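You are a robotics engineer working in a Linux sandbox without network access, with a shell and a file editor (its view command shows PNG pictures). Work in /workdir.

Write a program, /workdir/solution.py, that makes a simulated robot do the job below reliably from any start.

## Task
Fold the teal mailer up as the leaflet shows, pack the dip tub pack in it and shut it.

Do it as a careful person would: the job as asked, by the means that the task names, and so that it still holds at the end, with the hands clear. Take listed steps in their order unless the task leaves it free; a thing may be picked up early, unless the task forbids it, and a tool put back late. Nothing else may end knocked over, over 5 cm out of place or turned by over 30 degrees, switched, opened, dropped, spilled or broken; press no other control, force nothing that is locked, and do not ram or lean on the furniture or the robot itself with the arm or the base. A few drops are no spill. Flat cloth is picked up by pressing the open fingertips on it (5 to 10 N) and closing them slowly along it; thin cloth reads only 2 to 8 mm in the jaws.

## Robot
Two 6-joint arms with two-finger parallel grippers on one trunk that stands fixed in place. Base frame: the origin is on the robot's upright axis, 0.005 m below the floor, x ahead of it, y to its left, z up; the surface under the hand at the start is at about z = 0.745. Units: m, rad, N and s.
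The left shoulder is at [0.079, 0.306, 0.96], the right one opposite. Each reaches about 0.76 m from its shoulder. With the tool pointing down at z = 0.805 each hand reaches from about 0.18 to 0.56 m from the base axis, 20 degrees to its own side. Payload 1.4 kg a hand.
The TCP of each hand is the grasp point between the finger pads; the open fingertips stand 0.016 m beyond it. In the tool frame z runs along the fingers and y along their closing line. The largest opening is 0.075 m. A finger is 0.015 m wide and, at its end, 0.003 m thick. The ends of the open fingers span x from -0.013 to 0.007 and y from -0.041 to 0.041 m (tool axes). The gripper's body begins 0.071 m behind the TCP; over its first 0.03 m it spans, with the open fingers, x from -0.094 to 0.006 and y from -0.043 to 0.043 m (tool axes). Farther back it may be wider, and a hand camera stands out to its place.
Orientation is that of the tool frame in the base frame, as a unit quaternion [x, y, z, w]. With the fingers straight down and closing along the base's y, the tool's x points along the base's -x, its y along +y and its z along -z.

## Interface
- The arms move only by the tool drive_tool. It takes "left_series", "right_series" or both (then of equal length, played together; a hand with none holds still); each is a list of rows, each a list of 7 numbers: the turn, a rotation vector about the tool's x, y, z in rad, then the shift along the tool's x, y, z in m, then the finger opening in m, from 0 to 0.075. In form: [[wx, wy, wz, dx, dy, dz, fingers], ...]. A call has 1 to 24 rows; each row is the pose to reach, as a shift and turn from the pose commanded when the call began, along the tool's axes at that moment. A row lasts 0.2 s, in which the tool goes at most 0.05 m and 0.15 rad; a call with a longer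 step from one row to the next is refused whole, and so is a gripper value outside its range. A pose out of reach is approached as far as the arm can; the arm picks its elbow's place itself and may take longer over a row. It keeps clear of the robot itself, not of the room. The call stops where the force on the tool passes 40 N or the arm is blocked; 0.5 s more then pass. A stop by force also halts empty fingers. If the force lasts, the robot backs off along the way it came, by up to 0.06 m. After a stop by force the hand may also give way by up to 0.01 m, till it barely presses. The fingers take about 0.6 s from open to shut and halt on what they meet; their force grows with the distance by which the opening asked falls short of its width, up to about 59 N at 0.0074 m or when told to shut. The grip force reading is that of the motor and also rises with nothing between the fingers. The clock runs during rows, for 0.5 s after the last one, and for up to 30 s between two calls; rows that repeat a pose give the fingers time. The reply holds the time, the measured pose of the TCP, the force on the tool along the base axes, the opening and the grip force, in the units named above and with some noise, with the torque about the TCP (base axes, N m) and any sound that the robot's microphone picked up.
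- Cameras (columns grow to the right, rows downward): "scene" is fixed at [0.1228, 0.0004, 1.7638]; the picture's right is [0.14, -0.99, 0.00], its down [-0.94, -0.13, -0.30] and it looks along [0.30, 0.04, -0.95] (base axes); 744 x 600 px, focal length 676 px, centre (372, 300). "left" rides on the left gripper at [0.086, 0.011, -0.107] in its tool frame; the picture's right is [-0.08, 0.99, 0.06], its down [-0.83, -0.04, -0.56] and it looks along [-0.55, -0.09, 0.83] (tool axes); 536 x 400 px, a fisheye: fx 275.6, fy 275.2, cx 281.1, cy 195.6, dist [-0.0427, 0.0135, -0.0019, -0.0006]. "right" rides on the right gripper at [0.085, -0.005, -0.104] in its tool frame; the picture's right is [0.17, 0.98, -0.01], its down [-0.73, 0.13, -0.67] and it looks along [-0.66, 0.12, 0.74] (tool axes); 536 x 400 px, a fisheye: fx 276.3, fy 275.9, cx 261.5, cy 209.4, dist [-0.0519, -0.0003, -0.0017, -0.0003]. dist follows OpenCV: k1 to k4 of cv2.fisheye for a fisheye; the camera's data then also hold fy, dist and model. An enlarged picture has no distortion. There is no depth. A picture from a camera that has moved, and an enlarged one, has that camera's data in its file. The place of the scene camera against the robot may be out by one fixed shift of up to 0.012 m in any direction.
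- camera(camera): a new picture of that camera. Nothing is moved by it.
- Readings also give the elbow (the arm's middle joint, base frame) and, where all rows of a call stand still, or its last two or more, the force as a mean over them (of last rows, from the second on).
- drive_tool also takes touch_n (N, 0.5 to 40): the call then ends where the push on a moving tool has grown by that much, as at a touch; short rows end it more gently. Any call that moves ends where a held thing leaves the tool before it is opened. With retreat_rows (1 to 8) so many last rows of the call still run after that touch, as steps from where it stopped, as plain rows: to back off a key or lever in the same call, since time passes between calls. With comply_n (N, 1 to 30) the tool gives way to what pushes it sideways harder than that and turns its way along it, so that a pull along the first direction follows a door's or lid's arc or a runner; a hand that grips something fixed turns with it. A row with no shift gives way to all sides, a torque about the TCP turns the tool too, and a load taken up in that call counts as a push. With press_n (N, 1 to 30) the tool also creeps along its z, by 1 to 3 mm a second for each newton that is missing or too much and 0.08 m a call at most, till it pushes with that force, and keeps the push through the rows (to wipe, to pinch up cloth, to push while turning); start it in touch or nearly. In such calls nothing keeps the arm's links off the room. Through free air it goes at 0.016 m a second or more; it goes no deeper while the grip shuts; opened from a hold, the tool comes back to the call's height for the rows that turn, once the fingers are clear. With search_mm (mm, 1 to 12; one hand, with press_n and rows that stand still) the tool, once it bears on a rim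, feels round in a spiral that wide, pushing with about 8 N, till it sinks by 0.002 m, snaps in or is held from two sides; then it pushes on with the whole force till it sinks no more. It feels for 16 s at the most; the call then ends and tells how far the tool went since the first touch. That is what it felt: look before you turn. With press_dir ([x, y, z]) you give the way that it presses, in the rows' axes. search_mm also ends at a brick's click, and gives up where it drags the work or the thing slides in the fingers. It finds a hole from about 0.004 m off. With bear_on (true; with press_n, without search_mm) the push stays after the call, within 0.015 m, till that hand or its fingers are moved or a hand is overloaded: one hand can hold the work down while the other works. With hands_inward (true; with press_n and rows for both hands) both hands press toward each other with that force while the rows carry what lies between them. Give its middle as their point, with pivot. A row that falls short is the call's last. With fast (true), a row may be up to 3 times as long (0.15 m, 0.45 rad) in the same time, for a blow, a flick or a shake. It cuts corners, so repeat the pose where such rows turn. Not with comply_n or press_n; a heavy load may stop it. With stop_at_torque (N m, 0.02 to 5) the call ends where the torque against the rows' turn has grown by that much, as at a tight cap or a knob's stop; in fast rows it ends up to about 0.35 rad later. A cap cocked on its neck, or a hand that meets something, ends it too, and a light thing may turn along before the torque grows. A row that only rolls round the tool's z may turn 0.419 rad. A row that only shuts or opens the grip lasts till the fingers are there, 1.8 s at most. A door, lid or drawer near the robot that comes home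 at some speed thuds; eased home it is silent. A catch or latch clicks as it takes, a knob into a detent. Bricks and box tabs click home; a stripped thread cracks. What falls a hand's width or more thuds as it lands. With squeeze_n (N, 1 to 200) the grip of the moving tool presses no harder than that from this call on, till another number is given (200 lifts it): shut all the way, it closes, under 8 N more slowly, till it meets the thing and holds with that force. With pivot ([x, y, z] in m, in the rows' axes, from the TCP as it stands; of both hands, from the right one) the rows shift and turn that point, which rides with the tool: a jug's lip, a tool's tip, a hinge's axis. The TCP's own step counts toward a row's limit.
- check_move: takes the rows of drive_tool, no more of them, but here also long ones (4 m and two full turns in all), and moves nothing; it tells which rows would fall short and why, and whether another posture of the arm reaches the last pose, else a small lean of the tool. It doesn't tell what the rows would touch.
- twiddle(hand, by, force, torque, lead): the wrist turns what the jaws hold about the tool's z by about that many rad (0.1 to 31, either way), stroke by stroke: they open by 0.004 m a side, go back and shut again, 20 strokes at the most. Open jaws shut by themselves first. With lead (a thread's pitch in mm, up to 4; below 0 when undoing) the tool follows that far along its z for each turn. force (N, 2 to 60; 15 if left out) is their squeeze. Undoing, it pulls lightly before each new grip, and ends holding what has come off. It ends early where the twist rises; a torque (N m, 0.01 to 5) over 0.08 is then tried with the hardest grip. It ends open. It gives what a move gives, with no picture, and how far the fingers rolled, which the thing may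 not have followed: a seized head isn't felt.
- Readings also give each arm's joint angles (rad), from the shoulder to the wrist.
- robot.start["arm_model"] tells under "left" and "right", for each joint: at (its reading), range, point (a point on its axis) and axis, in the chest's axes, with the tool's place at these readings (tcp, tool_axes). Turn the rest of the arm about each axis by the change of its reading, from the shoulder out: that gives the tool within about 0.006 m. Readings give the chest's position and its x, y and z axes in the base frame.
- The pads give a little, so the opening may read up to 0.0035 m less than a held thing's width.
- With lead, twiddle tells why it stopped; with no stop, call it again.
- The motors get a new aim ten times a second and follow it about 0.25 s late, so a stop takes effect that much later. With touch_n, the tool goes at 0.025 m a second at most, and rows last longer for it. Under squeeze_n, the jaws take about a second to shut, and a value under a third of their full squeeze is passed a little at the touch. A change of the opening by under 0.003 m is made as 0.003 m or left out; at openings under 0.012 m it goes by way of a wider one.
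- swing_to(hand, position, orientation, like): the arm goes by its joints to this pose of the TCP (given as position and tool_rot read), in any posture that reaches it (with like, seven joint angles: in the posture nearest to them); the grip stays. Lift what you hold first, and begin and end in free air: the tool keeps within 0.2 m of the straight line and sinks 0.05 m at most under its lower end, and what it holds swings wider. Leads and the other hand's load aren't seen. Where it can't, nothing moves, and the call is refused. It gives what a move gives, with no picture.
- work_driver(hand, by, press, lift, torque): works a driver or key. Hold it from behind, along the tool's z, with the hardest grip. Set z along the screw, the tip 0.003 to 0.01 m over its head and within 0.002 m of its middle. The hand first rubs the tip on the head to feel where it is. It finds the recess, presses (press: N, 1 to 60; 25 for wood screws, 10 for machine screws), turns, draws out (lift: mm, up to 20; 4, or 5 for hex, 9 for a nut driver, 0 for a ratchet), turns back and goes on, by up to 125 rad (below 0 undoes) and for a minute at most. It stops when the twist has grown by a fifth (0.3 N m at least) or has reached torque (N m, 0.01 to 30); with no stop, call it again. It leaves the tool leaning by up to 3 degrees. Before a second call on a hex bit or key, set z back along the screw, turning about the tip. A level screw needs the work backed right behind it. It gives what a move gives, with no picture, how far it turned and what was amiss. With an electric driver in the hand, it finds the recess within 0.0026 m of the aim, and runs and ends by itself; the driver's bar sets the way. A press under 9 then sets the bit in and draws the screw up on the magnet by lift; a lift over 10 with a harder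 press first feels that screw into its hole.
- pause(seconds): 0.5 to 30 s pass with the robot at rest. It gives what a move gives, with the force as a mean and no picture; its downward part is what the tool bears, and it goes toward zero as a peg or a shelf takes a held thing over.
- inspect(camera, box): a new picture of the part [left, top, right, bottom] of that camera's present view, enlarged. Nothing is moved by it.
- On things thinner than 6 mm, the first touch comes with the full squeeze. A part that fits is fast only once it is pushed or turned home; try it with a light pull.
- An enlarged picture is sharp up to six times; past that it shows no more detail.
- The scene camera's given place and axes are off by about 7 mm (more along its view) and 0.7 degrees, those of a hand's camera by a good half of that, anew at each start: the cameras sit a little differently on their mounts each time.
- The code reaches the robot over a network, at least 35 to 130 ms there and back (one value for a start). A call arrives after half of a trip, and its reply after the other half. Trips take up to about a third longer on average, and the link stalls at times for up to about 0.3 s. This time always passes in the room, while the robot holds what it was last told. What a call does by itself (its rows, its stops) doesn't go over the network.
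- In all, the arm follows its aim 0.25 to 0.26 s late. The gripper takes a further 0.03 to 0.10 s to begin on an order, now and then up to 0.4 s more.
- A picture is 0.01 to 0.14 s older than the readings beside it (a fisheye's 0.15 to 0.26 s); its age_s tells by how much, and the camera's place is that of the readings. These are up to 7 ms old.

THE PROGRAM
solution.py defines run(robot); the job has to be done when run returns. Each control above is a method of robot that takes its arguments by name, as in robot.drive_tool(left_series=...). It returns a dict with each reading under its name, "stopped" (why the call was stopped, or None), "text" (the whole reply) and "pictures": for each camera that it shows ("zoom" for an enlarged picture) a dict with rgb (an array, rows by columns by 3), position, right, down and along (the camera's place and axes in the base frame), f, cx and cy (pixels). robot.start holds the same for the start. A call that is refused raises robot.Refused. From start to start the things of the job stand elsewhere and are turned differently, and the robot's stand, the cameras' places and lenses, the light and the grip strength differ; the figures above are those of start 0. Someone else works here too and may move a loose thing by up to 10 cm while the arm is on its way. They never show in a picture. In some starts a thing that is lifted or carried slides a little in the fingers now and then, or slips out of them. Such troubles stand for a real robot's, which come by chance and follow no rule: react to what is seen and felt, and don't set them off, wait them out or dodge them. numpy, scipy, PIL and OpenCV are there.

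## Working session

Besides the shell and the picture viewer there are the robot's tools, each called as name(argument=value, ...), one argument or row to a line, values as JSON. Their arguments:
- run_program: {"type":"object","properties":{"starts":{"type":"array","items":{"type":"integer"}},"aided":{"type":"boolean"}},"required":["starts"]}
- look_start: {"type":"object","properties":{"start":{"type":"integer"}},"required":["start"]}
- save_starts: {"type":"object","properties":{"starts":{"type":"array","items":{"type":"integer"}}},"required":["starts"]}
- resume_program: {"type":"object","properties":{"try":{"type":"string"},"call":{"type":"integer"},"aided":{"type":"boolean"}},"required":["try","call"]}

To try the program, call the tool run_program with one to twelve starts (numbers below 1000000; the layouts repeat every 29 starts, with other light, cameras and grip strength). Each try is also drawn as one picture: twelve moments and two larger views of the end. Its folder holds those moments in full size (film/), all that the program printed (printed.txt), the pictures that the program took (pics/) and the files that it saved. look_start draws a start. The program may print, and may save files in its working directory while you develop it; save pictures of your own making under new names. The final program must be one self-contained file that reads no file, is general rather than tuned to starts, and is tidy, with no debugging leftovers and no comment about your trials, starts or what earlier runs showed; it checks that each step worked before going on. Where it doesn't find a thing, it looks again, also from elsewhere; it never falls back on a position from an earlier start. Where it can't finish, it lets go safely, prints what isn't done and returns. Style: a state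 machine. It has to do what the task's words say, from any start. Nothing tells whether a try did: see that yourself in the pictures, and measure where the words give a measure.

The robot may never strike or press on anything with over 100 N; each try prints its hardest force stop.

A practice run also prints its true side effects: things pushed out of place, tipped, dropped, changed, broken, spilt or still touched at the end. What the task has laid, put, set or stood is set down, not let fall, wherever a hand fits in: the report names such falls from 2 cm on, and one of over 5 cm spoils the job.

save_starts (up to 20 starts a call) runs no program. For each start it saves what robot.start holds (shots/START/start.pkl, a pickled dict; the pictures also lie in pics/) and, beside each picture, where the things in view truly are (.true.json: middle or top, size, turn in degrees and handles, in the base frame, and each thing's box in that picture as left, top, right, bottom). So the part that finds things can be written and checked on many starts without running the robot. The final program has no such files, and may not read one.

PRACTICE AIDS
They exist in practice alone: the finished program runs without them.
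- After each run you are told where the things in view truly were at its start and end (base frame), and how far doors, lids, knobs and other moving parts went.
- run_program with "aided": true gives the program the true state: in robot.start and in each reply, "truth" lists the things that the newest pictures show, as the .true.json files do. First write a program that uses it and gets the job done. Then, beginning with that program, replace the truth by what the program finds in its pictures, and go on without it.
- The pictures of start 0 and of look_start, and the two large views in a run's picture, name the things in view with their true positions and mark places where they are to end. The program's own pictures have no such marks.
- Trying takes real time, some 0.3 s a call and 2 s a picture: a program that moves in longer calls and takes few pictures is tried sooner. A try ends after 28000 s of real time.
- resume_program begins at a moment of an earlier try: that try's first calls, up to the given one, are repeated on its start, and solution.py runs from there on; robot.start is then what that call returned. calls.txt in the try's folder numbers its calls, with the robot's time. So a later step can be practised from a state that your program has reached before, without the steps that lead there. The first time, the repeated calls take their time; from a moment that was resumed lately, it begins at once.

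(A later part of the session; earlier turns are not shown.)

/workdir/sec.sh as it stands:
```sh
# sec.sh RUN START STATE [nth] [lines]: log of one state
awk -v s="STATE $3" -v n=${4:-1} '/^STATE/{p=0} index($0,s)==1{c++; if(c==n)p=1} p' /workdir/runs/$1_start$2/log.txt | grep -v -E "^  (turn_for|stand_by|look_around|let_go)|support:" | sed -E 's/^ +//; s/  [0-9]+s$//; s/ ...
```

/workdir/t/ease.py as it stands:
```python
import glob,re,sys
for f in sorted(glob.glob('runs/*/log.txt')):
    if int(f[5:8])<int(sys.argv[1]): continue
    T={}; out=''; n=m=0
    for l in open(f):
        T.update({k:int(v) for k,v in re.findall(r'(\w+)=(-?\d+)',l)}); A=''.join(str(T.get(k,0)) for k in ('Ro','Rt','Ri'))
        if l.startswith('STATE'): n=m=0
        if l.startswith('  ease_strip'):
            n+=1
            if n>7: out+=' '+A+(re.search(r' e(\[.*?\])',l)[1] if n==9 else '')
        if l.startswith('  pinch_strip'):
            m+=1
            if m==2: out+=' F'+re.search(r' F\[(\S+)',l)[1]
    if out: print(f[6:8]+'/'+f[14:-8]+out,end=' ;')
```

run_program(
  starts=[50,0,37,21,52,53,54,55,31,35],
  aided=true,
)

```text
start 50: the program ran to its end; ended at 965 s after 730 calls; force stops 0; side effects: none; picture: runs/094_start50/film.png
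truly, at the start (base frame, m): teal mailer middle [0.449, 0.167, 0.739], turned -114.0 degrees; dip tub pack middle [0.448, -0.139, 0.757], turned -4.0 degrees; teal mailer inside top [0.453, 0.165, 0.74], turned -114.0 degrees; teal mailer front wall middle [0.366, 0.203, 0.739], turned to 0.0 degrees (shut 90.0, open 0.0); teal mailer left front ear middle [0.415, 0.31, 0.739], turned to -0.0 degrees (shut 90.0, open 0.0); teal mailer right front ear middle [0.32, 0.094, 0.739], turned to -0.0 degrees (shut 90.0, open 0.0); teal mailer left outer wall middle [0.499, 0.282, 0.739], turned to -0.0 degrees (shut 90.0, open 0.0); teal mailer right outer wall middle [0.398, 0.051, 0.739], turned to -0.0 degrees (shut 90.0, open 0.0); teal mailer left wall top middle [0.513, 0.313, 0.739], turned to 0.0 degrees (shut 90.0, open 0.0); teal mailer right wall top middle [0.385, 0.02, 0.739], turned to 0.0 degrees (shut 90.0, open 0.0); teal mailer left inner wall middle [0.526, 0.344, 0.739], turned to 0.0 degrees (shut 90.0, open 0.0); teal mailer back wall middle [0.532, 0.13, 0.739], turned to -0.0 degrees (shut 90.0, open 0.0); teal mailer right inner wall middle [0.371, -0.01, 0.739], turned to 0.0 degrees (shut 90.0, open 0.0); teal mailer left back ear middle [0.577, 0.239, 0.739], turned to 0.0 degrees (shut 90.0, open 0.0); teal mailer right back ear middle [0.483, 0.023, 0.739], turned to 0.0 degrees (shut 90.0, open 0.0); teal mailer lid middle [0.613, 0.095, 0.739], turned to -0.0 degrees (shut 90.0, open 0.0)
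truly, at the end (base frame, m): teal mailer middle [0.41, 0.007, 0.739], turned -91.0 degrees
truly, parts that move: teal mailer front wall turns from 90 (shut) to 0 (open) degrees: 0 at the start, -3.9 to 110 on the way, 89.1 at the end; teal mailer left front ear turns from 90 (shut) to 0 (open) degrees: -0 at the start, -0 to 163.9 on the way, 89.5 at the end; teal mailer right front ear turns from 90 (shut) to 0 (open) degrees: -0 at the start, -0 to 164.9 on the way, 89.5 at the end; teal mailer left outer wall turns from 90 (shut) to 0 (open) degrees: -0 at the start, -0.4 to 90.6 on the way, 89.6 at the end; teal mailer right outer wall turns from 90 (shut) to 0 (open) degrees: -0 at the start, -0 to 90.4 on the way, 89.6 at the end; teal mailer left wall top turns from 90 (shut) to 0 (open) degrees: 0 at the start, 0 to 99.2 on the way, 80.3 at the end; teal mailer right wall top turns from 90 (shut) to 0 (open) degrees: 0 at the start, 0 to 99.6 on the way, 80.9 at the end; teal mailer left inner wall turns from 90 (shut) to 0 (open) degrees: 0 at the start, 0 to 112.1 on the way, 99 at the end
The mailer is folded, packed and shut.

start 0: the program ran to its end; ended at 975 s after 779 calls; force stops 0; side effects: none; picture: runs/094_start0/film.png
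truly, at the start (base frame, m): teal mailer middle [0.331, 0.26, 0.746], turned -92.0 degrees; dip tub pack middle [0.43, 0.019, 0.765], turned 107.0 degrees; teal mailer inside top [0.335, 0.26, 0.748], turned -92.0 degrees; teal mailer left outer wall middle [0.336, 0.389, 0.746], turned to -0.0 degrees (shut 90.0, open 0.0); teal mailer left wall top middle [0.337, 0.422, 0.746], turned to 0.0 degrees (shut 90.0, open 0.0); teal mailer left front ear middle [0.251, 0.384, 0.746], turned to -0.0 degrees (shut 90.0, open 0.0); teal mailer left inner wall middle [0.338, 0.454, 0.746], turned to 0.0 degrees (shut 90.0, open 0.0); teal mailer left back ear middle [0.42, 0.378, 0.746], turned to 0.0 degrees (shut 90.0, open 0.0); teal mailer front wall middle [0.245, 0.263, 0.746], turned to 0.0 degrees (shut 90.0, open 0.0); teal mailer back wall middle [0.417, 0.257, 0.746], turned to -0.0 degrees (shut 90.0, open 0.0); teal mailer left lid wing middle [0.506, 0.363, 0.746], turned to 0.0 degrees (shut 90.0, open 0.0); teal mailer lid middle [0.501, 0.253, 0.746], turned to -0.0 degrees (shut 90.0, open 0.0); teal mailer right front ear middle [0.241, 0.142, 0.746], turned to -0.0 degrees (shut 90.0, open 0.0); teal mailer right outer wall middle [0.326, 0.131, 0.746], turned to -0.0 degrees (shut 90.0, open 0.0); teal mailer right back ear middle [0.411, 0.136, 0.746], turned to 0.0 degrees (shut 90.0, open 0.0); teal mailer right wall top middle [0.325, 0.098, 0.746], turned to 0.0 degrees (shut 90.0, open 0.0)
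truly, at the end (base frame, m): teal mailer middle [0.379, -0.006, 0.746], turned -90.0 degrees; teal mailer inside top [0.383, -0.006, 0.748], turned -90.0 degrees
truly, parts that move: teal mailer left outer wall turns from 90 (shut) to 0 (open) degrees: -0 at the start, -0.2 to 90.6 on the way, 89.6 at the end; teal mailer left wall top turns from 90 (shut) to 0 (open) degrees: 0 at the start, 0 to 99.1 on the way, 80 at the end; teal mailer left front ear turns from 90 (shut) to 0 (open) degrees: -0 at the start, -0 to 165 on the way, 89.5 at the end; teal mailer left inner wall turns from 90 (shut) to 0 (open) degrees: 0 at the start, 0 to 112 on the way, 99.2 at the end; teal mailer left back ear turns from 90 (shut) to 0 (open) degrees: 0 at the start, -0.1 to 163.7 on the way, 89.5 at the end; teal mailer front wall turns from 90 (shut) to 0 (open) degrees: 0 at the start, -1.3 to 110 on the way, 89.1 at the end; teal mailer back wall turns from 90 (shut) to 0 (open) degrees: -0 at the start, -0 to 135.5 on the way, 91.3 at the end; teal mailer left lid wing turns from 90 (shut) to 0 (open) degrees: 0 at the start, 0 to 157.9 on the way, 93.9 at the end
The mailer is folded, packed and shut.

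start 37: the program ran to its end; ended at 1091 s after 822 calls; force stops 0; side effects: none; picture: runs/094_start37/film.png
truly, at the start (base frame, m): teal mailer middle [0.461, 0.312, 0.751], turned -121.0 degrees; dip tub pack middle [0.664, -0.042, 0.77], turned 66.0 degrees; teal mailer inside top [0.464, 0.31, 0.753], turned -121.0 degrees; teal mailer right front ear middle [0.337, 0.25, 0.751], turned to -0.0 degrees (shut 90.0, open 0.0); teal mailer front wall middle [0.395, 0.351, 0.751], turned to -0.0 degrees (shut 90.0, open 0.0); teal mailer right outer wall middle [0.397, 0.204, 0.751], turned to -0.0 degrees (shut 90.0, open 0.0); teal mailer right wall top middle [0.382, 0.178, 0.751], turned to 0.0 degrees (shut 90.0, open 0.0); teal mailer right inner wall middle [0.367, 0.153, 0.751], turned to 0.0 degrees (shut 90.0, open 0.0); teal mailer right back ear middle [0.467, 0.173, 0.751], turned to 0.0 degrees (shut 90.0, open 0.0); teal mailer left front ear middle [0.456, 0.45, 0.751], turned to -0.0 degrees (shut 90.0, open 0.0); teal mailer back wall middle [0.527, 0.272, 0.751], turned to -0.0 degrees (shut 90.0, open 0.0); teal mailer left outer wall middle [0.525, 0.419, 0.751], turned to -0.0 degrees (shut 90.0, open 0.0); teal mailer right lid wing middle [0.538, 0.143, 0.751], turned to 0.0 degrees (shut 90.0, open 0.0); teal mailer left wall top middle [0.541, 0.445, 0.751], turned to 0.0 degrees (shut 90.0, open 0.0); teal mailer lid middle [0.592, 0.234, 0.751], turned to -0.0 degrees (shut 90.0, open 0.0); teal mailer left back ear middle [0.586, 0.373, 0.751], turned to 0.0 degrees (shut 90.0, open 0.0)
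truly, at the end (base frame, m): teal mailer middle [0.392, -0.009, 0.751], turned -102.0 degrees; teal mailer inside top [0.395, -0.009, 0.753], turned -102.0 degrees
truly, parts that move: teal mailer right front ear turns from 90 (shut) to 0 (open) degrees: -0 at the start, -0 to 165.1 on the way, 89.4 at the end; teal mailer front wall turns from 90 (shut) to 0 (open) degrees: -0 at the start, -0.8 to 108.7 on the way, 89.2 at the end; teal mailer right outer wall turns from 90 (shut) to 0 (open) degrees: -0 at the start, -0.1 to 90.5 on the way, 89.6 at the end; teal mailer right wall top turns from 90 (shut) to 0 (open) degrees: 0 at the start, -0.1 to 99.6 on the way, 80 at the end; teal mailer right inner wall turns from 90 (shut) to 0 (open) degrees: 0 at the start, -0.2 to 112.5 on the way, 99.1 at the end; teal mailer right back ear turns from 90 (shut) to 0 (open) degrees: 0 at the start, 0 to 157.1 on the way, 89.4 at the end; teal mailer left front ear turns from 90 (shut) to 0 (open) degrees: -0 at the start, -0 to 166.4 on the way, 89.4 at the end; teal mailer back wall turns from 90 (shut) to 0 (open) degrees: -0 at the start, -0 to 131 on the way, 91.2 at the end
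The mailer is folded, packed and shut.

start 21: the program ran to its end; ended at 952 s after 737 calls; force stops 0; side effects: none; picture: runs/094_start21/film.png
truly, at the start (base frame, m): teal mailer middle [0.449, 0.167, 0.739], turned -114.0 degrees; dip tub pack middle [0.448, -0.139, 0.757], turned -4.0 degrees; teal mailer inside top [0.453, 0.165, 0.74], turned -114.0 degrees; teal mailer left front ear middle [0.415, 0.31, 0.739], turned to -0.0 degrees (shut 90.0, open 0.0); teal mailer front wall middle [0.366, 0.203, 0.739], turned to 0.0 degrees (shut 90.0, open 0.0); teal mailer left outer wall middle [0.499, 0.282, 0.739], turned to -0.0 degrees (shut 90.0, open 0.0); teal mailer left wall top middle [0.513, 0.313, 0.739], turned to 0.0 degrees (shut 90.0, open 0.0); teal mailer left inner wall middle [0.526, 0.344, 0.739], turned to 0.0 degrees (shut 90.0, open 0.0); teal mailer right front ear middle [0.32, 0.094, 0.739], turned to -0.0 degrees (shut 90.0, open 0.0); teal mailer left back ear middle [0.577, 0.239, 0.739], turned to 0.0 degrees (shut 90.0, open 0.0); teal mailer back wall middle [0.532, 0.13, 0.739], turned to -0.0 degrees (shut 90.0, open 0.0); teal mailer right outer wall middle [0.398, 0.051, 0.739], turned to -0.0 degrees (shut 90.0, open 0.0); teal mailer right wall top middle [0.385, 0.02, 0.739], turned to 0.0 degrees (shut 90.0, open 0.0); teal mailer right back ear middle [0.483, 0.023, 0.739], turned to 0.0 degrees (shut 90.0, open 0.0); teal mailer right inner wall middle [0.371, -0.01, 0.739], turned to 0.0 degrees (shut 90.0, open 0.0); teal mailer left lid wing middle [0.656, 0.192, 0.739], turned to 0.0 degrees (shut 90.0, open 0.0)
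truly, at the end (base frame, m): teal mailer middle [0.415, 0.008, 0.739], turned -89.0 degrees
truly, parts that move: teal mailer left front ear turns from 90 (shut) to 0 (open) degrees: -0 at the start, -0 to 166.3 on the way, 89.5 at the end; teal mailer front wall turns from 90 (shut) to 0 (open) degrees: 0 at the start, -3.8 to 109.5 on the way, 89.2 at the end; teal mailer left outer wall turns from 90 (shut) to 0 (open) degrees: -0 at the start, -0.4 to 90.6 on the way, 89.6 at the end; teal mailer left wall top turns from 90 (shut) to 0 (open) degrees: 0 at the start, 0 to 99.2 on the way, 80.8 at the end; teal mailer left inner wall turns from 90 (shut) to 0 (open) degrees: 0 at the start, 0 to 108.1 on the way, 98.5 at the end; teal mailer right front ear turns from 90 (shut) to 0 (open) degrees: -0 at the start, -0 to 164.3 on the way, 89.5 at the end; teal mailer left back ear turns from 90 (shut) to 0 (open) degrees: 0 at the start, -0.1 to 160.3 on the way, 89.5 at the end; teal mailer back wall turns from 90 (shut) to 0 (open) degrees: -0 at the start, -0 to 135.3 on the way, 91.2 at the end
The mailer is folded, packed and shut.

start 52: the program ran to its end; ended at 1007 s after 827 calls; force stops 0; side effects: none; picture: runs/094_start52/film.png
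truly, at the start (base frame, m): teal mailer middle [0.355, 0.074, 0.739], turned -90.0 degrees; dip tub pack middle [0.336, -0.248, 0.757], turned 127.0 degrees; teal mailer inside top [0.358, 0.074, 0.74], turned -90.0 degrees; teal mailer left outer wall middle [0.354, 0.196, 0.739], turned to -0.0 degrees (shut 90.0, open 0.0); teal mailer left wall top middle [0.354, 0.228, 0.739], turned to 0.0 degrees (shut 90.0, open 0.0); teal mailer right inner wall middle [0.355, -0.112, 0.739], turned to 0.0 degrees (shut 90.0, open 0.0); teal mailer right wall top middle [0.355, -0.08, 0.739], turned to 0.0 degrees (shut 90.0, open 0.0); teal mailer left front ear middle [0.278, 0.185, 0.739], turned to -0.0 degrees (shut 90.0, open 0.0); teal mailer left inner wall middle [0.354, 0.259, 0.739], turned to 0.0 degrees (shut 90.0, open 0.0); teal mailer left back ear middle [0.431, 0.185, 0.739], turned to 0.0 degrees (shut 90.0, open 0.0); teal mailer right outer wall middle [0.355, -0.048, 0.739], turned to -0.0 degrees (shut 90.0, open 0.0); teal mailer right front ear middle [0.278, -0.038, 0.739], turned to -0.0 degrees (shut 90.0, open 0.0); teal mailer front wall middle [0.277, 0.074, 0.739], turned to -0.0 degrees (shut 90.0, open 0.0); teal mailer back wall middle [0.433, 0.074, 0.739], turned to -0.0 degrees (shut 90.0, open 0.0); teal mailer right back ear middle [0.431, -0.038, 0.739], turned to 0.0 degrees (shut 90.0, open 0.0); teal mailer left lid wing middle [0.509, 0.177, 0.739], turned to 0.0 degrees (shut 90.0, open 0.0)
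truly, at the end (base frame, m): teal mailer middle [0.383, -0.005, 0.739], turned -79.0 degrees
truly, parts that move: teal mailer left outer wall turns from 90 (shut) to 0 (open) degrees: -0 at the start, -0.4 to 90.5 on the way, 89.6 at the end; teal mailer left wall top turns from 90 (shut) to 0 (open) degrees: 0 at the start, 0 to 99.3 on the way, 81.3 at the end; teal mailer right inner wall turns from 90 (shut) to 0 (open) degrees: 0 at the start, 0 to 112.2 on the way, 99.7 at the end; teal mailer right wall top turns from 90 (shut) to 0 (open) degrees: 0 at the start, 0 to 99.5 on the way, 79.5 at the end; teal mailer left front ear turns from 90 (shut) to 0 (open) degrees: -0 at the start, -0 to 165.4 on the way, 89.4 at the end; teal mailer left inner wall turns from 90 (shut) to 0 (open) degrees: 0 at the start, 0 to 109.6 on the way, 97.9 at the end; teal mailer left back ear turns from 90 (shut) to 0 (open) degrees: 0 at the start, -0.1 to 157.4 on the way, 89.4 at the end; teal mailer right outer wall turns from 90 (shut) to 0 (open) degrees: -0 at the start, -0.1 to 90.5 on the way, 89.6 at the end
shut_lid: injected
The mailer is folded, packed and shut.

start 53: the program ran to its end; ended at 1048 s after 828 calls; force stops 0; side effects: none; picture: runs/094_start53/film.png
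truly, at the start (base frame, m): teal mailer middle [0.44, 0.063, 0.739], turned -103.0 degrees; dip tub pack middle [0.388, -0.281, 0.758], turned 33.0 degrees; teal mailer inside top [0.445, 0.062, 0.74], turned -103.0 degrees; teal mailer front wall middle [0.356, 0.082, 0.739], turned to 0.0 degrees (shut 90.0, open 0.0); teal mailer left front ear middle [0.385, 0.204, 0.739], turned to -0.0 degrees (shut 90.0, open 0.0); teal mailer right front ear middle [0.329, -0.04, 0.739], turned to -0.0 degrees (shut 90.0, open 0.0); teal mailer right inner wall middle [0.397, -0.129, 0.739], turned to 0.0 degrees (shut 90.0, open 0.0); teal mailer left outer wall middle [0.47, 0.193, 0.739], turned to -0.0 degrees (shut 90.0, open 0.0); teal mailer right wall top middle [0.404, -0.098, 0.739], turned to 0.0 degrees (shut 90.0, open 0.0); teal mailer left wall top middle [0.477, 0.224, 0.739], turned to 0.0 degrees (shut 90.0, open 0.0); teal mailer right outer wall middle [0.411, -0.066, 0.739], turned to -0.0 degrees (shut 90.0, open 0.0); teal mailer back wall middle [0.525, 0.044, 0.739], turned to -0.0 degrees (shut 90.0, open 0.0); teal mailer left inner wall middle [0.484, 0.255, 0.739], turned to 0.0 degrees (shut 90.0, open 0.0); teal mailer left back ear middle [0.551, 0.167, 0.739], turned to 0.0 degrees (shut 90.0, open 0.0); teal mailer right back ear middle [0.496, -0.078, 0.739], turned to 0.0 degrees (shut 90.0, open 0.0); teal mailer lid middle [0.608, 0.025, 0.739], turned to -0.0 degrees (shut 90.0, open 0.0)
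truly, at the end (base frame, m): teal mailer middle [0.406, 0.004, 0.739], turned -98.0 degrees; teal mailer inside top [0.41, 0.003, 0.74], turned -98.0 degrees
truly, parts that move: teal mailer front wall turns from 90 (shut) to 0 (open) degrees: 0 at the start, -7.1 to 108.6 on the way, 89.2 at the end; teal mailer left front ear turns from 90 (shut) to 0 (open) degrees: -0 at the start, -0 to 165.6 on the way, 89.5 at the end; teal mailer right front ear turns from 90 (shut) to 0 (open) degrees: -0 at the start, -0 to 165 on the way, 89.5 at the end; teal mailer right inner wall turns from 90 (shut) to 0 (open) degrees: 0 at the start, 0 to 111.3 on the way, 99.1 at the end; teal mailer left outer wall turns from 90 (shut) to 0 (open) degrees: -0 at the start, -0.6 to 90.6 on the way, 89.6 at the end; teal mailer right wall top turns from 90 (shut) to 0 (open) degrees: 0 at the start, 0 to 99.7 on the way, 80.1 at the end; teal mailer left wall top turns from 90 (shut) to 0 (open) degrees: 0 at the start, 0 to 99.1 on the way, 81 at the end; teal mailer right outer wall turns from 90 (shut) to 0 (open) degrees: -0 at the start, -0.3 to 90.5 on the way, 89.6 at the end
put_pack_in: the pack is not where it was
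shut_lid: injected
The mailer is folded, packed and shut.

start 54: the program ran to its end; ended at 921 s after 730 calls; force stops 0; side effects: none; picture: runs/094_start54/film.png
truly, at the start (base frame, m): teal mailer middle [0.336, 0.212, 0.734], turned -98.0 degrees; dip tub pack middle [0.371, -0.057, 0.752], turned -155.0 degrees; teal mailer inside top [0.34, 0.211, 0.735], turned -98.0 degrees; teal mailer left outer wall middle [0.354, 0.335, 0.734], turned to -0.0 degrees (shut 90.0, open 0.0); teal mailer left wall top middle [0.359, 0.364, 0.734], turned to 0.0 degrees (shut 90.0, open 0.0); teal mailer left back ear middle [0.428, 0.316, 0.734], turned to 0.0 degrees (shut 90.0, open 0.0); teal mailer left front ear middle [0.278, 0.338, 0.734], turned to -0.0 degrees (shut 90.0, open 0.0); teal mailer left inner wall middle [0.363, 0.394, 0.734], turned to 0.0 degrees (shut 90.0, open 0.0); teal mailer back wall middle [0.413, 0.201, 0.734], turned to -0.0 degrees (shut 90.0, open 0.0); teal mailer front wall middle [0.26, 0.223, 0.734], turned to -0.0 degrees (shut 90.0, open 0.0); teal mailer left lid wing middle [0.503, 0.293, 0.734], turned to 0.0 degrees (shut 90.0, open 0.0); teal mailer lid middle [0.488, 0.189, 0.734], turned to -0.0 degrees (shut 90.0, open 0.0); teal mailer right outer wall middle [0.318, 0.089, 0.734], turned to -0.0 degrees (shut 90.0, open 0.0); teal mailer right back ear middle [0.394, 0.086, 0.734], turned to 0.0 degrees (shut 90.0, open 0.0); teal mailer right front ear middle [0.244, 0.108, 0.734], turned to -0.0 degrees (shut 90.0, open 0.0); teal mailer tuck flap middle [0.559, 0.179, 0.734], turned to -0.0 degrees (shut 90.0, open 0.0)
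truly, at the end (base frame, m): teal mailer middle [0.398, -0.01, 0.734], turned -92.0 degrees; teal mailer inside top [0.402, -0.01, 0.735], turned -92.0 degrees
truly, parts that move: teal mailer left outer wall turns from 90 (shut) to 0 (open) degrees: -0 at the start, -0.1 to 90.6 on the way, 89.6 at the end; teal mailer left wall top turns from 90 (shut) to 0 (open) degrees: 0 at the start, 0 to 99 on the way, 80.2 at the end; teal mailer left back ear turns from 90 (shut) to 0 (open) degrees: 0 at the start, -0.1 to 160 on the way, 89.5 at the end; teal mailer left front ear turns from 90 (shut) to 0 (open) degrees: -0 at the start, -0 to 165.7 on the way, 89.4 at the end; teal mailer left inner wall turns from 90 (shut) to 0 (open) degrees: 0 at the start, 0 to 110.6 on the way, 98.9 at the end; teal mailer back wall turns from 90 (shut) to 0 (open) degrees: -0 at the start, -0 to 134.3 on the way, 91.4 at the end; teal mailer front wall turns from 90 (shut) to 0 (open) degrees: -0 at the start, -1.5 to 109.1 on the way, 89 at the end; teal mailer left lid wing turns from 90 (shut) to 0 (open) degrees: 0 at the start, 0 to 159.4 on the way, 94.8 at the end
The mailer is folded, packed and shut.

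start 55: the program ran to its end; ended at 925 s after 734 calls; force stops 0; side effects: none; picture: runs/094_start55/film.png
truly, at the start (base frame, m): teal mailer middle [0.378, 0.218, 0.746], turned -92.0 degrees; dip tub pack middle [0.52, -0.086, 0.765], turned -66.0 degrees; teal mailer inside top [0.383, 0.218, 0.748], turned -92.0 degrees; teal mailer front wall middle [0.295, 0.221, 0.746], turned to 0.0 degrees (shut 90.0, open 0.0); teal mailer left front ear middle [0.3, 0.343, 0.746], turned to -0.0 degrees (shut 90.0, open 0.0); teal mailer left outer wall middle [0.383, 0.347, 0.746], turned to -0.0 degrees (shut 90.0, open 0.0); teal mailer left wall top middle [0.384, 0.379, 0.746], turned to 0.0 degrees (shut 90.0, open 0.0); teal mailer right front ear middle [0.292, 0.1, 0.746], turned to -0.0 degrees (shut 90.0, open 0.0); teal mailer back wall middle [0.462, 0.216, 0.746], turned to -0.0 degrees (shut 90.0, open 0.0); teal mailer left inner wall middle [0.385, 0.41, 0.746], turned to 0.0 degrees (shut 90.0, open 0.0); teal mailer right outer wall middle [0.374, 0.089, 0.746], turned to -0.0 degrees (shut 90.0, open 0.0); teal mailer left back ear middle [0.465, 0.337, 0.746], turned to 0.0 degrees (shut 90.0, open 0.0); teal mailer right wall top middle [0.373, 0.058, 0.746], turned to 0.0 degrees (shut 90.0, open 0.0); teal mailer right back ear middle [0.457, 0.094, 0.746], turned to 0.0 degrees (shut 90.0, open 0.0); teal mailer right inner wall middle [0.372, 0.027, 0.746], turned to 0.0 degrees (shut 90.0, open 0.0); teal mailer lid middle [0.544, 0.213, 0.746], turned to -0.0 degrees (shut 90.0, open 0.0)
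truly, at the end (base frame, m): teal mailer middle [0.397, -0.008, 0.746], turned -92.0 degrees; teal mailer inside top [0.401, -0.008, 0.748], turned -92.0 degrees
truly, parts that move: teal mailer front wall turns from 90 (shut) to 0 (open) degrees: 0 at the start, -1.9 to 109.7 on the way, 89.1 at the end; teal mailer left front ear turns from 90 (shut) to 0 (open) degrees: -0 at the start, -0 to 164.9 on the way, 89.5 at the end; teal mailer left outer wall turns from 90 (shut) to 0 (open) degrees: -0 at the start, -0.1 to 90.7 on the way, 89.6 at the end; teal mailer left wall top turns from 90 (shut) to 0 (open) degrees: 0 at the start, 0 to 98.4 on the way, 79.8 at the end; teal mailer right front ear turns from 90 (shut) to 0 (open) degrees: -0 at the start, -0 to 164.6 on the way, 89.5 at the end; teal mailer back wall turns from 90 (shut) to 0 (open) degrees: -0 at the start, -0 to 135 on the way, 91.3 at the end; teal mailer left inner wall turns from 90 (shut) to 0 (open) degrees: 0 at the start, 0 to 111.6 on the way, 99.4 at the end; teal mailer right outer wall turns from 90 (shut) to 0 (open) degrees: -0 at the start, -0.1 to 90.5 on the way, 89.6 at the end
The mailer is folded, packed and shut.

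start 31: the program ran to its end; ended at 1027 s after 802 calls; force stops 0; side effects: none; picture: runs/094_start31/film.png
truly, at the start (base frame, m): teal mailer middle [0.432, 0.155, 0.737], turned -77.0 degrees; dip tub pack middle [0.464, -0.153, 0.755], turned -166.0 degrees; teal mailer inside top [0.436, 0.156, 0.738], turned -77.0 degrees; teal mailer front wall middle [0.351, 0.136, 0.737], turned to 0.0 degrees (shut 90.0, open 0.0); teal mailer left front ear middle [0.323, 0.258, 0.737], turned to -0.0 degrees (shut 90.0, open 0.0); teal mailer left outer wall middle [0.402, 0.282, 0.737], turned to -0.0 degrees (shut 90.0, open 0.0); teal mailer left wall top middle [0.395, 0.311, 0.737], turned to 0.0 degrees (shut 90.0, open 0.0); teal mailer right front ear middle [0.38, 0.015, 0.737], turned to -0.0 degrees (shut 90.0, open 0.0); teal mailer left inner wall middle [0.388, 0.34, 0.737], turned to 0.0 degrees (shut 90.0, open 0.0); teal mailer back wall middle [0.513, 0.174, 0.737], turned to -0.0 degrees (shut 90.0, open 0.0); teal mailer right outer wall middle [0.462, 0.028, 0.737], turned to -0.0 degrees (shut 90.0, open 0.0); teal mailer left back ear middle [0.483, 0.295, 0.737], turned to 0.0 degrees (shut 90.0, open 0.0); teal mailer right wall top middle [0.468, -0.001, 0.737], turned to 0.0 degrees (shut 90.0, open 0.0); teal mailer right inner wall middle [0.475, -0.03, 0.737], turned to 0.0 degrees (shut 90.0, open 0.0); teal mailer right back ear middle [0.54, 0.053, 0.737], turned to 0.0 degrees (shut 90.0, open 0.0); teal mailer lid middle [0.593, 0.193, 0.737], turned to -0.0 degrees (shut 90.0, open 0.0)
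truly, at the end (base frame, m): teal mailer middle [0.388, -0.001, 0.737], turned -99.0 degrees
truly, parts that move: teal mailer front wall turns from 90 (shut) to 0 (open) degrees: 0 at the start, -6.3 to 108.5 on the way, 89.5 at the end; teal mailer left front ear turns from 90 (shut) to 0 (open) degrees: -0 at the start, -0 to 166.5 on the way, 89.5 at the end; teal mailer left outer wall turns from 90 (shut) to 0 (open) degrees: -0 at the start, -0.4 to 90.7 on the way, 89.6 at the end; teal mailer left wall top turns from 90 (shut) to 0 (open) degrees: 0 at the start, 0 to 99 on the way, 79.8 at the end; teal mailer right front ear turns from 90 (shut) to 0 (open) degrees: -0 at the start, -0 to 165.6 on the way, 89.5 at the end; teal mailer left inner wall turns from 90 (shut) to 0 (open) degrees: 0 at the start, 0 to 112.2 on the way, 99.3 at the end; teal mailer back wall turns from 90 (shut) to 0 (open) degrees: -0 at the start, -0 to 134.4 on the way, 91 at the end; teal mailer right outer wall turns from 90 (shut) to 0 (open) degrees: -0 at the start, -0.1 to 90.5 on the way, 89.6 at the end
The mailer is folded, packed and shut.

start 35: the program ran to its end; ended at 423 s after 301 calls; force stops 0; side effects: tub mailer is still touched; picture: runs/094_start35/film.png
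truly, at the start (base frame, m): teal mailer middle [0.303, 0.027, 0.744], turned -128.0 degrees; dip tub pack middle [0.323, -0.253, 0.762], turned 135.0 degrees; teal mailer inside top [0.306, 0.024, 0.745], turned -128.0 degrees; teal mailer left outer wall middle [0.376, 0.121, 0.744], turned to -0.0 degrees (shut 90.0, open 0.0); teal mailer front wall middle [0.238, 0.077, 0.744], turned to 0.0 degrees (shut 90.0, open 0.0); teal mailer left front ear middle [0.309, 0.166, 0.744], turned to -0.0 degrees (shut 90.0, open 0.0); teal mailer left wall top middle [0.395, 0.145, 0.744], turned to 0.0 degrees (shut 90.0, open 0.0); teal mailer back wall middle [0.368, -0.024, 0.744], turned to -0.0 degrees (shut 90.0, open 0.0); teal mailer left back ear middle [0.437, 0.067, 0.744], turned to 0.0 degrees (shut 90.0, open 0.0); teal mailer left inner wall middle [0.413, 0.169, 0.744], turned to 0.0 degrees (shut 90.0, open 0.0); teal mailer right outer wall middle [0.23, -0.068, 0.744], turned to -0.0 degrees (shut 90.0, open 0.0); teal mailer right back ear middle [0.298, -0.113, 0.744], turned to 0.0 degrees (shut 90.0, open 0.0); teal mailer right front ear middle [0.169, -0.013, 0.744], turned to -0.0 degrees (shut 90.0, open 0.0); teal mailer lid middle [0.432, -0.073, 0.744], turned to -0.0 degrees (shut 90.0, open 0.0); teal mailer left lid wing middle [0.494, 0.006, 0.744], turned to 0.0 degrees (shut 90.0, open 0.0); teal mailer right lid wing middle [0.371, -0.153, 0.744], turned to 0.0 degrees (shut 90.0, open 0.0)
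truly, at the end (base frame, m): teal mailer middle [0.265, 0.108, 0.744], turned -98.0 degrees; dip tub pack middle [0.495, -0.274, 0.762], turned -90.0 degrees; teal mailer inside top [0.269, 0.107, 0.745], turned -98.0 degrees; teal mailer right inner wall middle [0.24, -0.07, 0.744], turned to 0.4 degrees (shut 90.0, open 0.0); teal mailer right wall top middle [0.244, -0.04, 0.744], turned to 0.1 degrees (shut 90.0, open 0.0); teal mailer right outer wall middle [0.248, -0.011, 0.744], turned to 0.0 degrees (shut 90.0, open 0.0); teal mailer left outer wall middle [0.282, 0.226, 0.744], turned to 0.1 degrees (shut 90.0, open 0.0); teal mailer back wall middle [0.347, 0.096, 0.744], turned to 0.0 degrees (shut 90.0, open 0.0); teal mailer front wall middle [0.184, 0.119, 0.744], turned to 0.0 degrees (shut 90.0, open 0.0); teal mailer right back ear middle [0.33, -0.016, 0.744], turned to 0.1 degrees (shut 90.0, open 0.0); teal mailer left back ear middle [0.361, 0.209, 0.744], turned to 0.1 degrees (shut 90.0, open 0.0); teal mailer left front ear middle [0.2, 0.232, 0.744], turned to 0.0 degrees (shut 90.0, open 0.0); teal mailer left wall top middle [0.286, 0.256, 0.744], turned to 0.1 degrees (shut 90.0, open 0.0); teal mailer right front ear middle [0.169, 0.007, 0.744], turned to 0.1 degrees (shut 90.0, open 0.0); teal mailer left inner wall middle [0.29, 0.285, 0.744], turned to -0.0 degrees (shut 90.0, open 0.0); teal mailer lid middle [0.427, 0.085, 0.744], turned to -0.0 degrees (shut 90.0, open 0.0)
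truly, parts that move: teal mailer left outer wall turns from 90 (shut) to 0 (open) degrees: -0 at the start, -0 to 0.1 on the way, 0.1 at the end; teal mailer front wall turns from 90 (shut) to 0 (open) degrees: 0 at the start, 0 to 0 on the way, 0 at the end; teal mailer left front ear turns from 90 (shut) to 0 (open) degrees: -0 at the start, -0 to -0 on the way, 0 at the end; teal mailer left wall top turns from 90 (shut) to 0 (open) degrees: 0 at the start, 0 to 0.2 on the way, 0.1 at the end; teal mailer back wall turns from 90 (shut) to 0 (open) degrees: -0 at the start, -0 to -0 on the way, 0 at the end; teal mailer left back ear turns from 90 (shut) to 0 (open) degrees: 0 at the start, 0 to 0.1 on the way, 0.1 at the end; teal mailer left inner wall turns from 90 (shut) to 0 (open) degrees: 0 at the start, 0 to 0 on the way, -0 at the end; teal mailer right outer wall turns from 90 (shut) to 0 (open) degrees: -0 at the start, -0 to 8.8 on the way, 0 at the end
fold_back: the right hand has no strip
fold_back: the right hand has no strip
fold_back: the right hand has no strip
fold_back: the right hand has no strip
HALT failed fold_back
```

```bash
cd /workdir && sh sec.sh 094 35 fold_back 1 60; python3 t/ease.py 094
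```

```text
STATE fold_back call 108 t=168 real=228
64 l[60 -2 68] e[0 -2 -2] F[1 0 2] r[220 1 70] e[0 1 0] F[0 0 -1] 
66 l[31 0 14] e[1 0 0] F[-1 0 -1] r[219 1 18] e[2 1 -2] F[0 -1 -1] 
LOOK13 ok 389/431 [322 62 -97] d[5 -1 -2] dyaw0
69 l[31 1 4] e[1 1 2] F[-2 0 -4] 
71 l[33 1 3] e[2 1 0] F[-1 0 -12] 
73 r[214 -1 4] e[2 -1 -1] F[0 0 1] 
74 r[210 1 1] e[8 1 3] F[-4 -1 -8] 
76 r[206 2 1] e[-4 1 0] F[-3 0 -1] 
82 r[202 1 27] e[0 -1 0] F[-3 0 0] Ro=8 Rt=6 Ri=5 
84 r[218 3 5] e[2 1 0] F[0 0 0] Ro=1 Rt=1 Ri=1 
94 r[210 -3 10] e[-1 -5 3] F[-2 0 -3] g16.5 
95 r[200 -9 5] e[8 -11 3] F[-11 -1 -8] g16.5 m[263 74 744 -98 0] 
96 r[197 -5 7] e[18 -7 -6] F[-18 -1 -8] g17.1 m[263 77 744 -98 0] 
97 r[175 5 16] e[-2 3 1] F[0 0 -1] m[264 79 744 -98 0] 
89 r[175 7 17] e[-2 5 2] F[1 -1 0] 
PRINT fold_back: the right hand has no strip
FAILED fold_back
```

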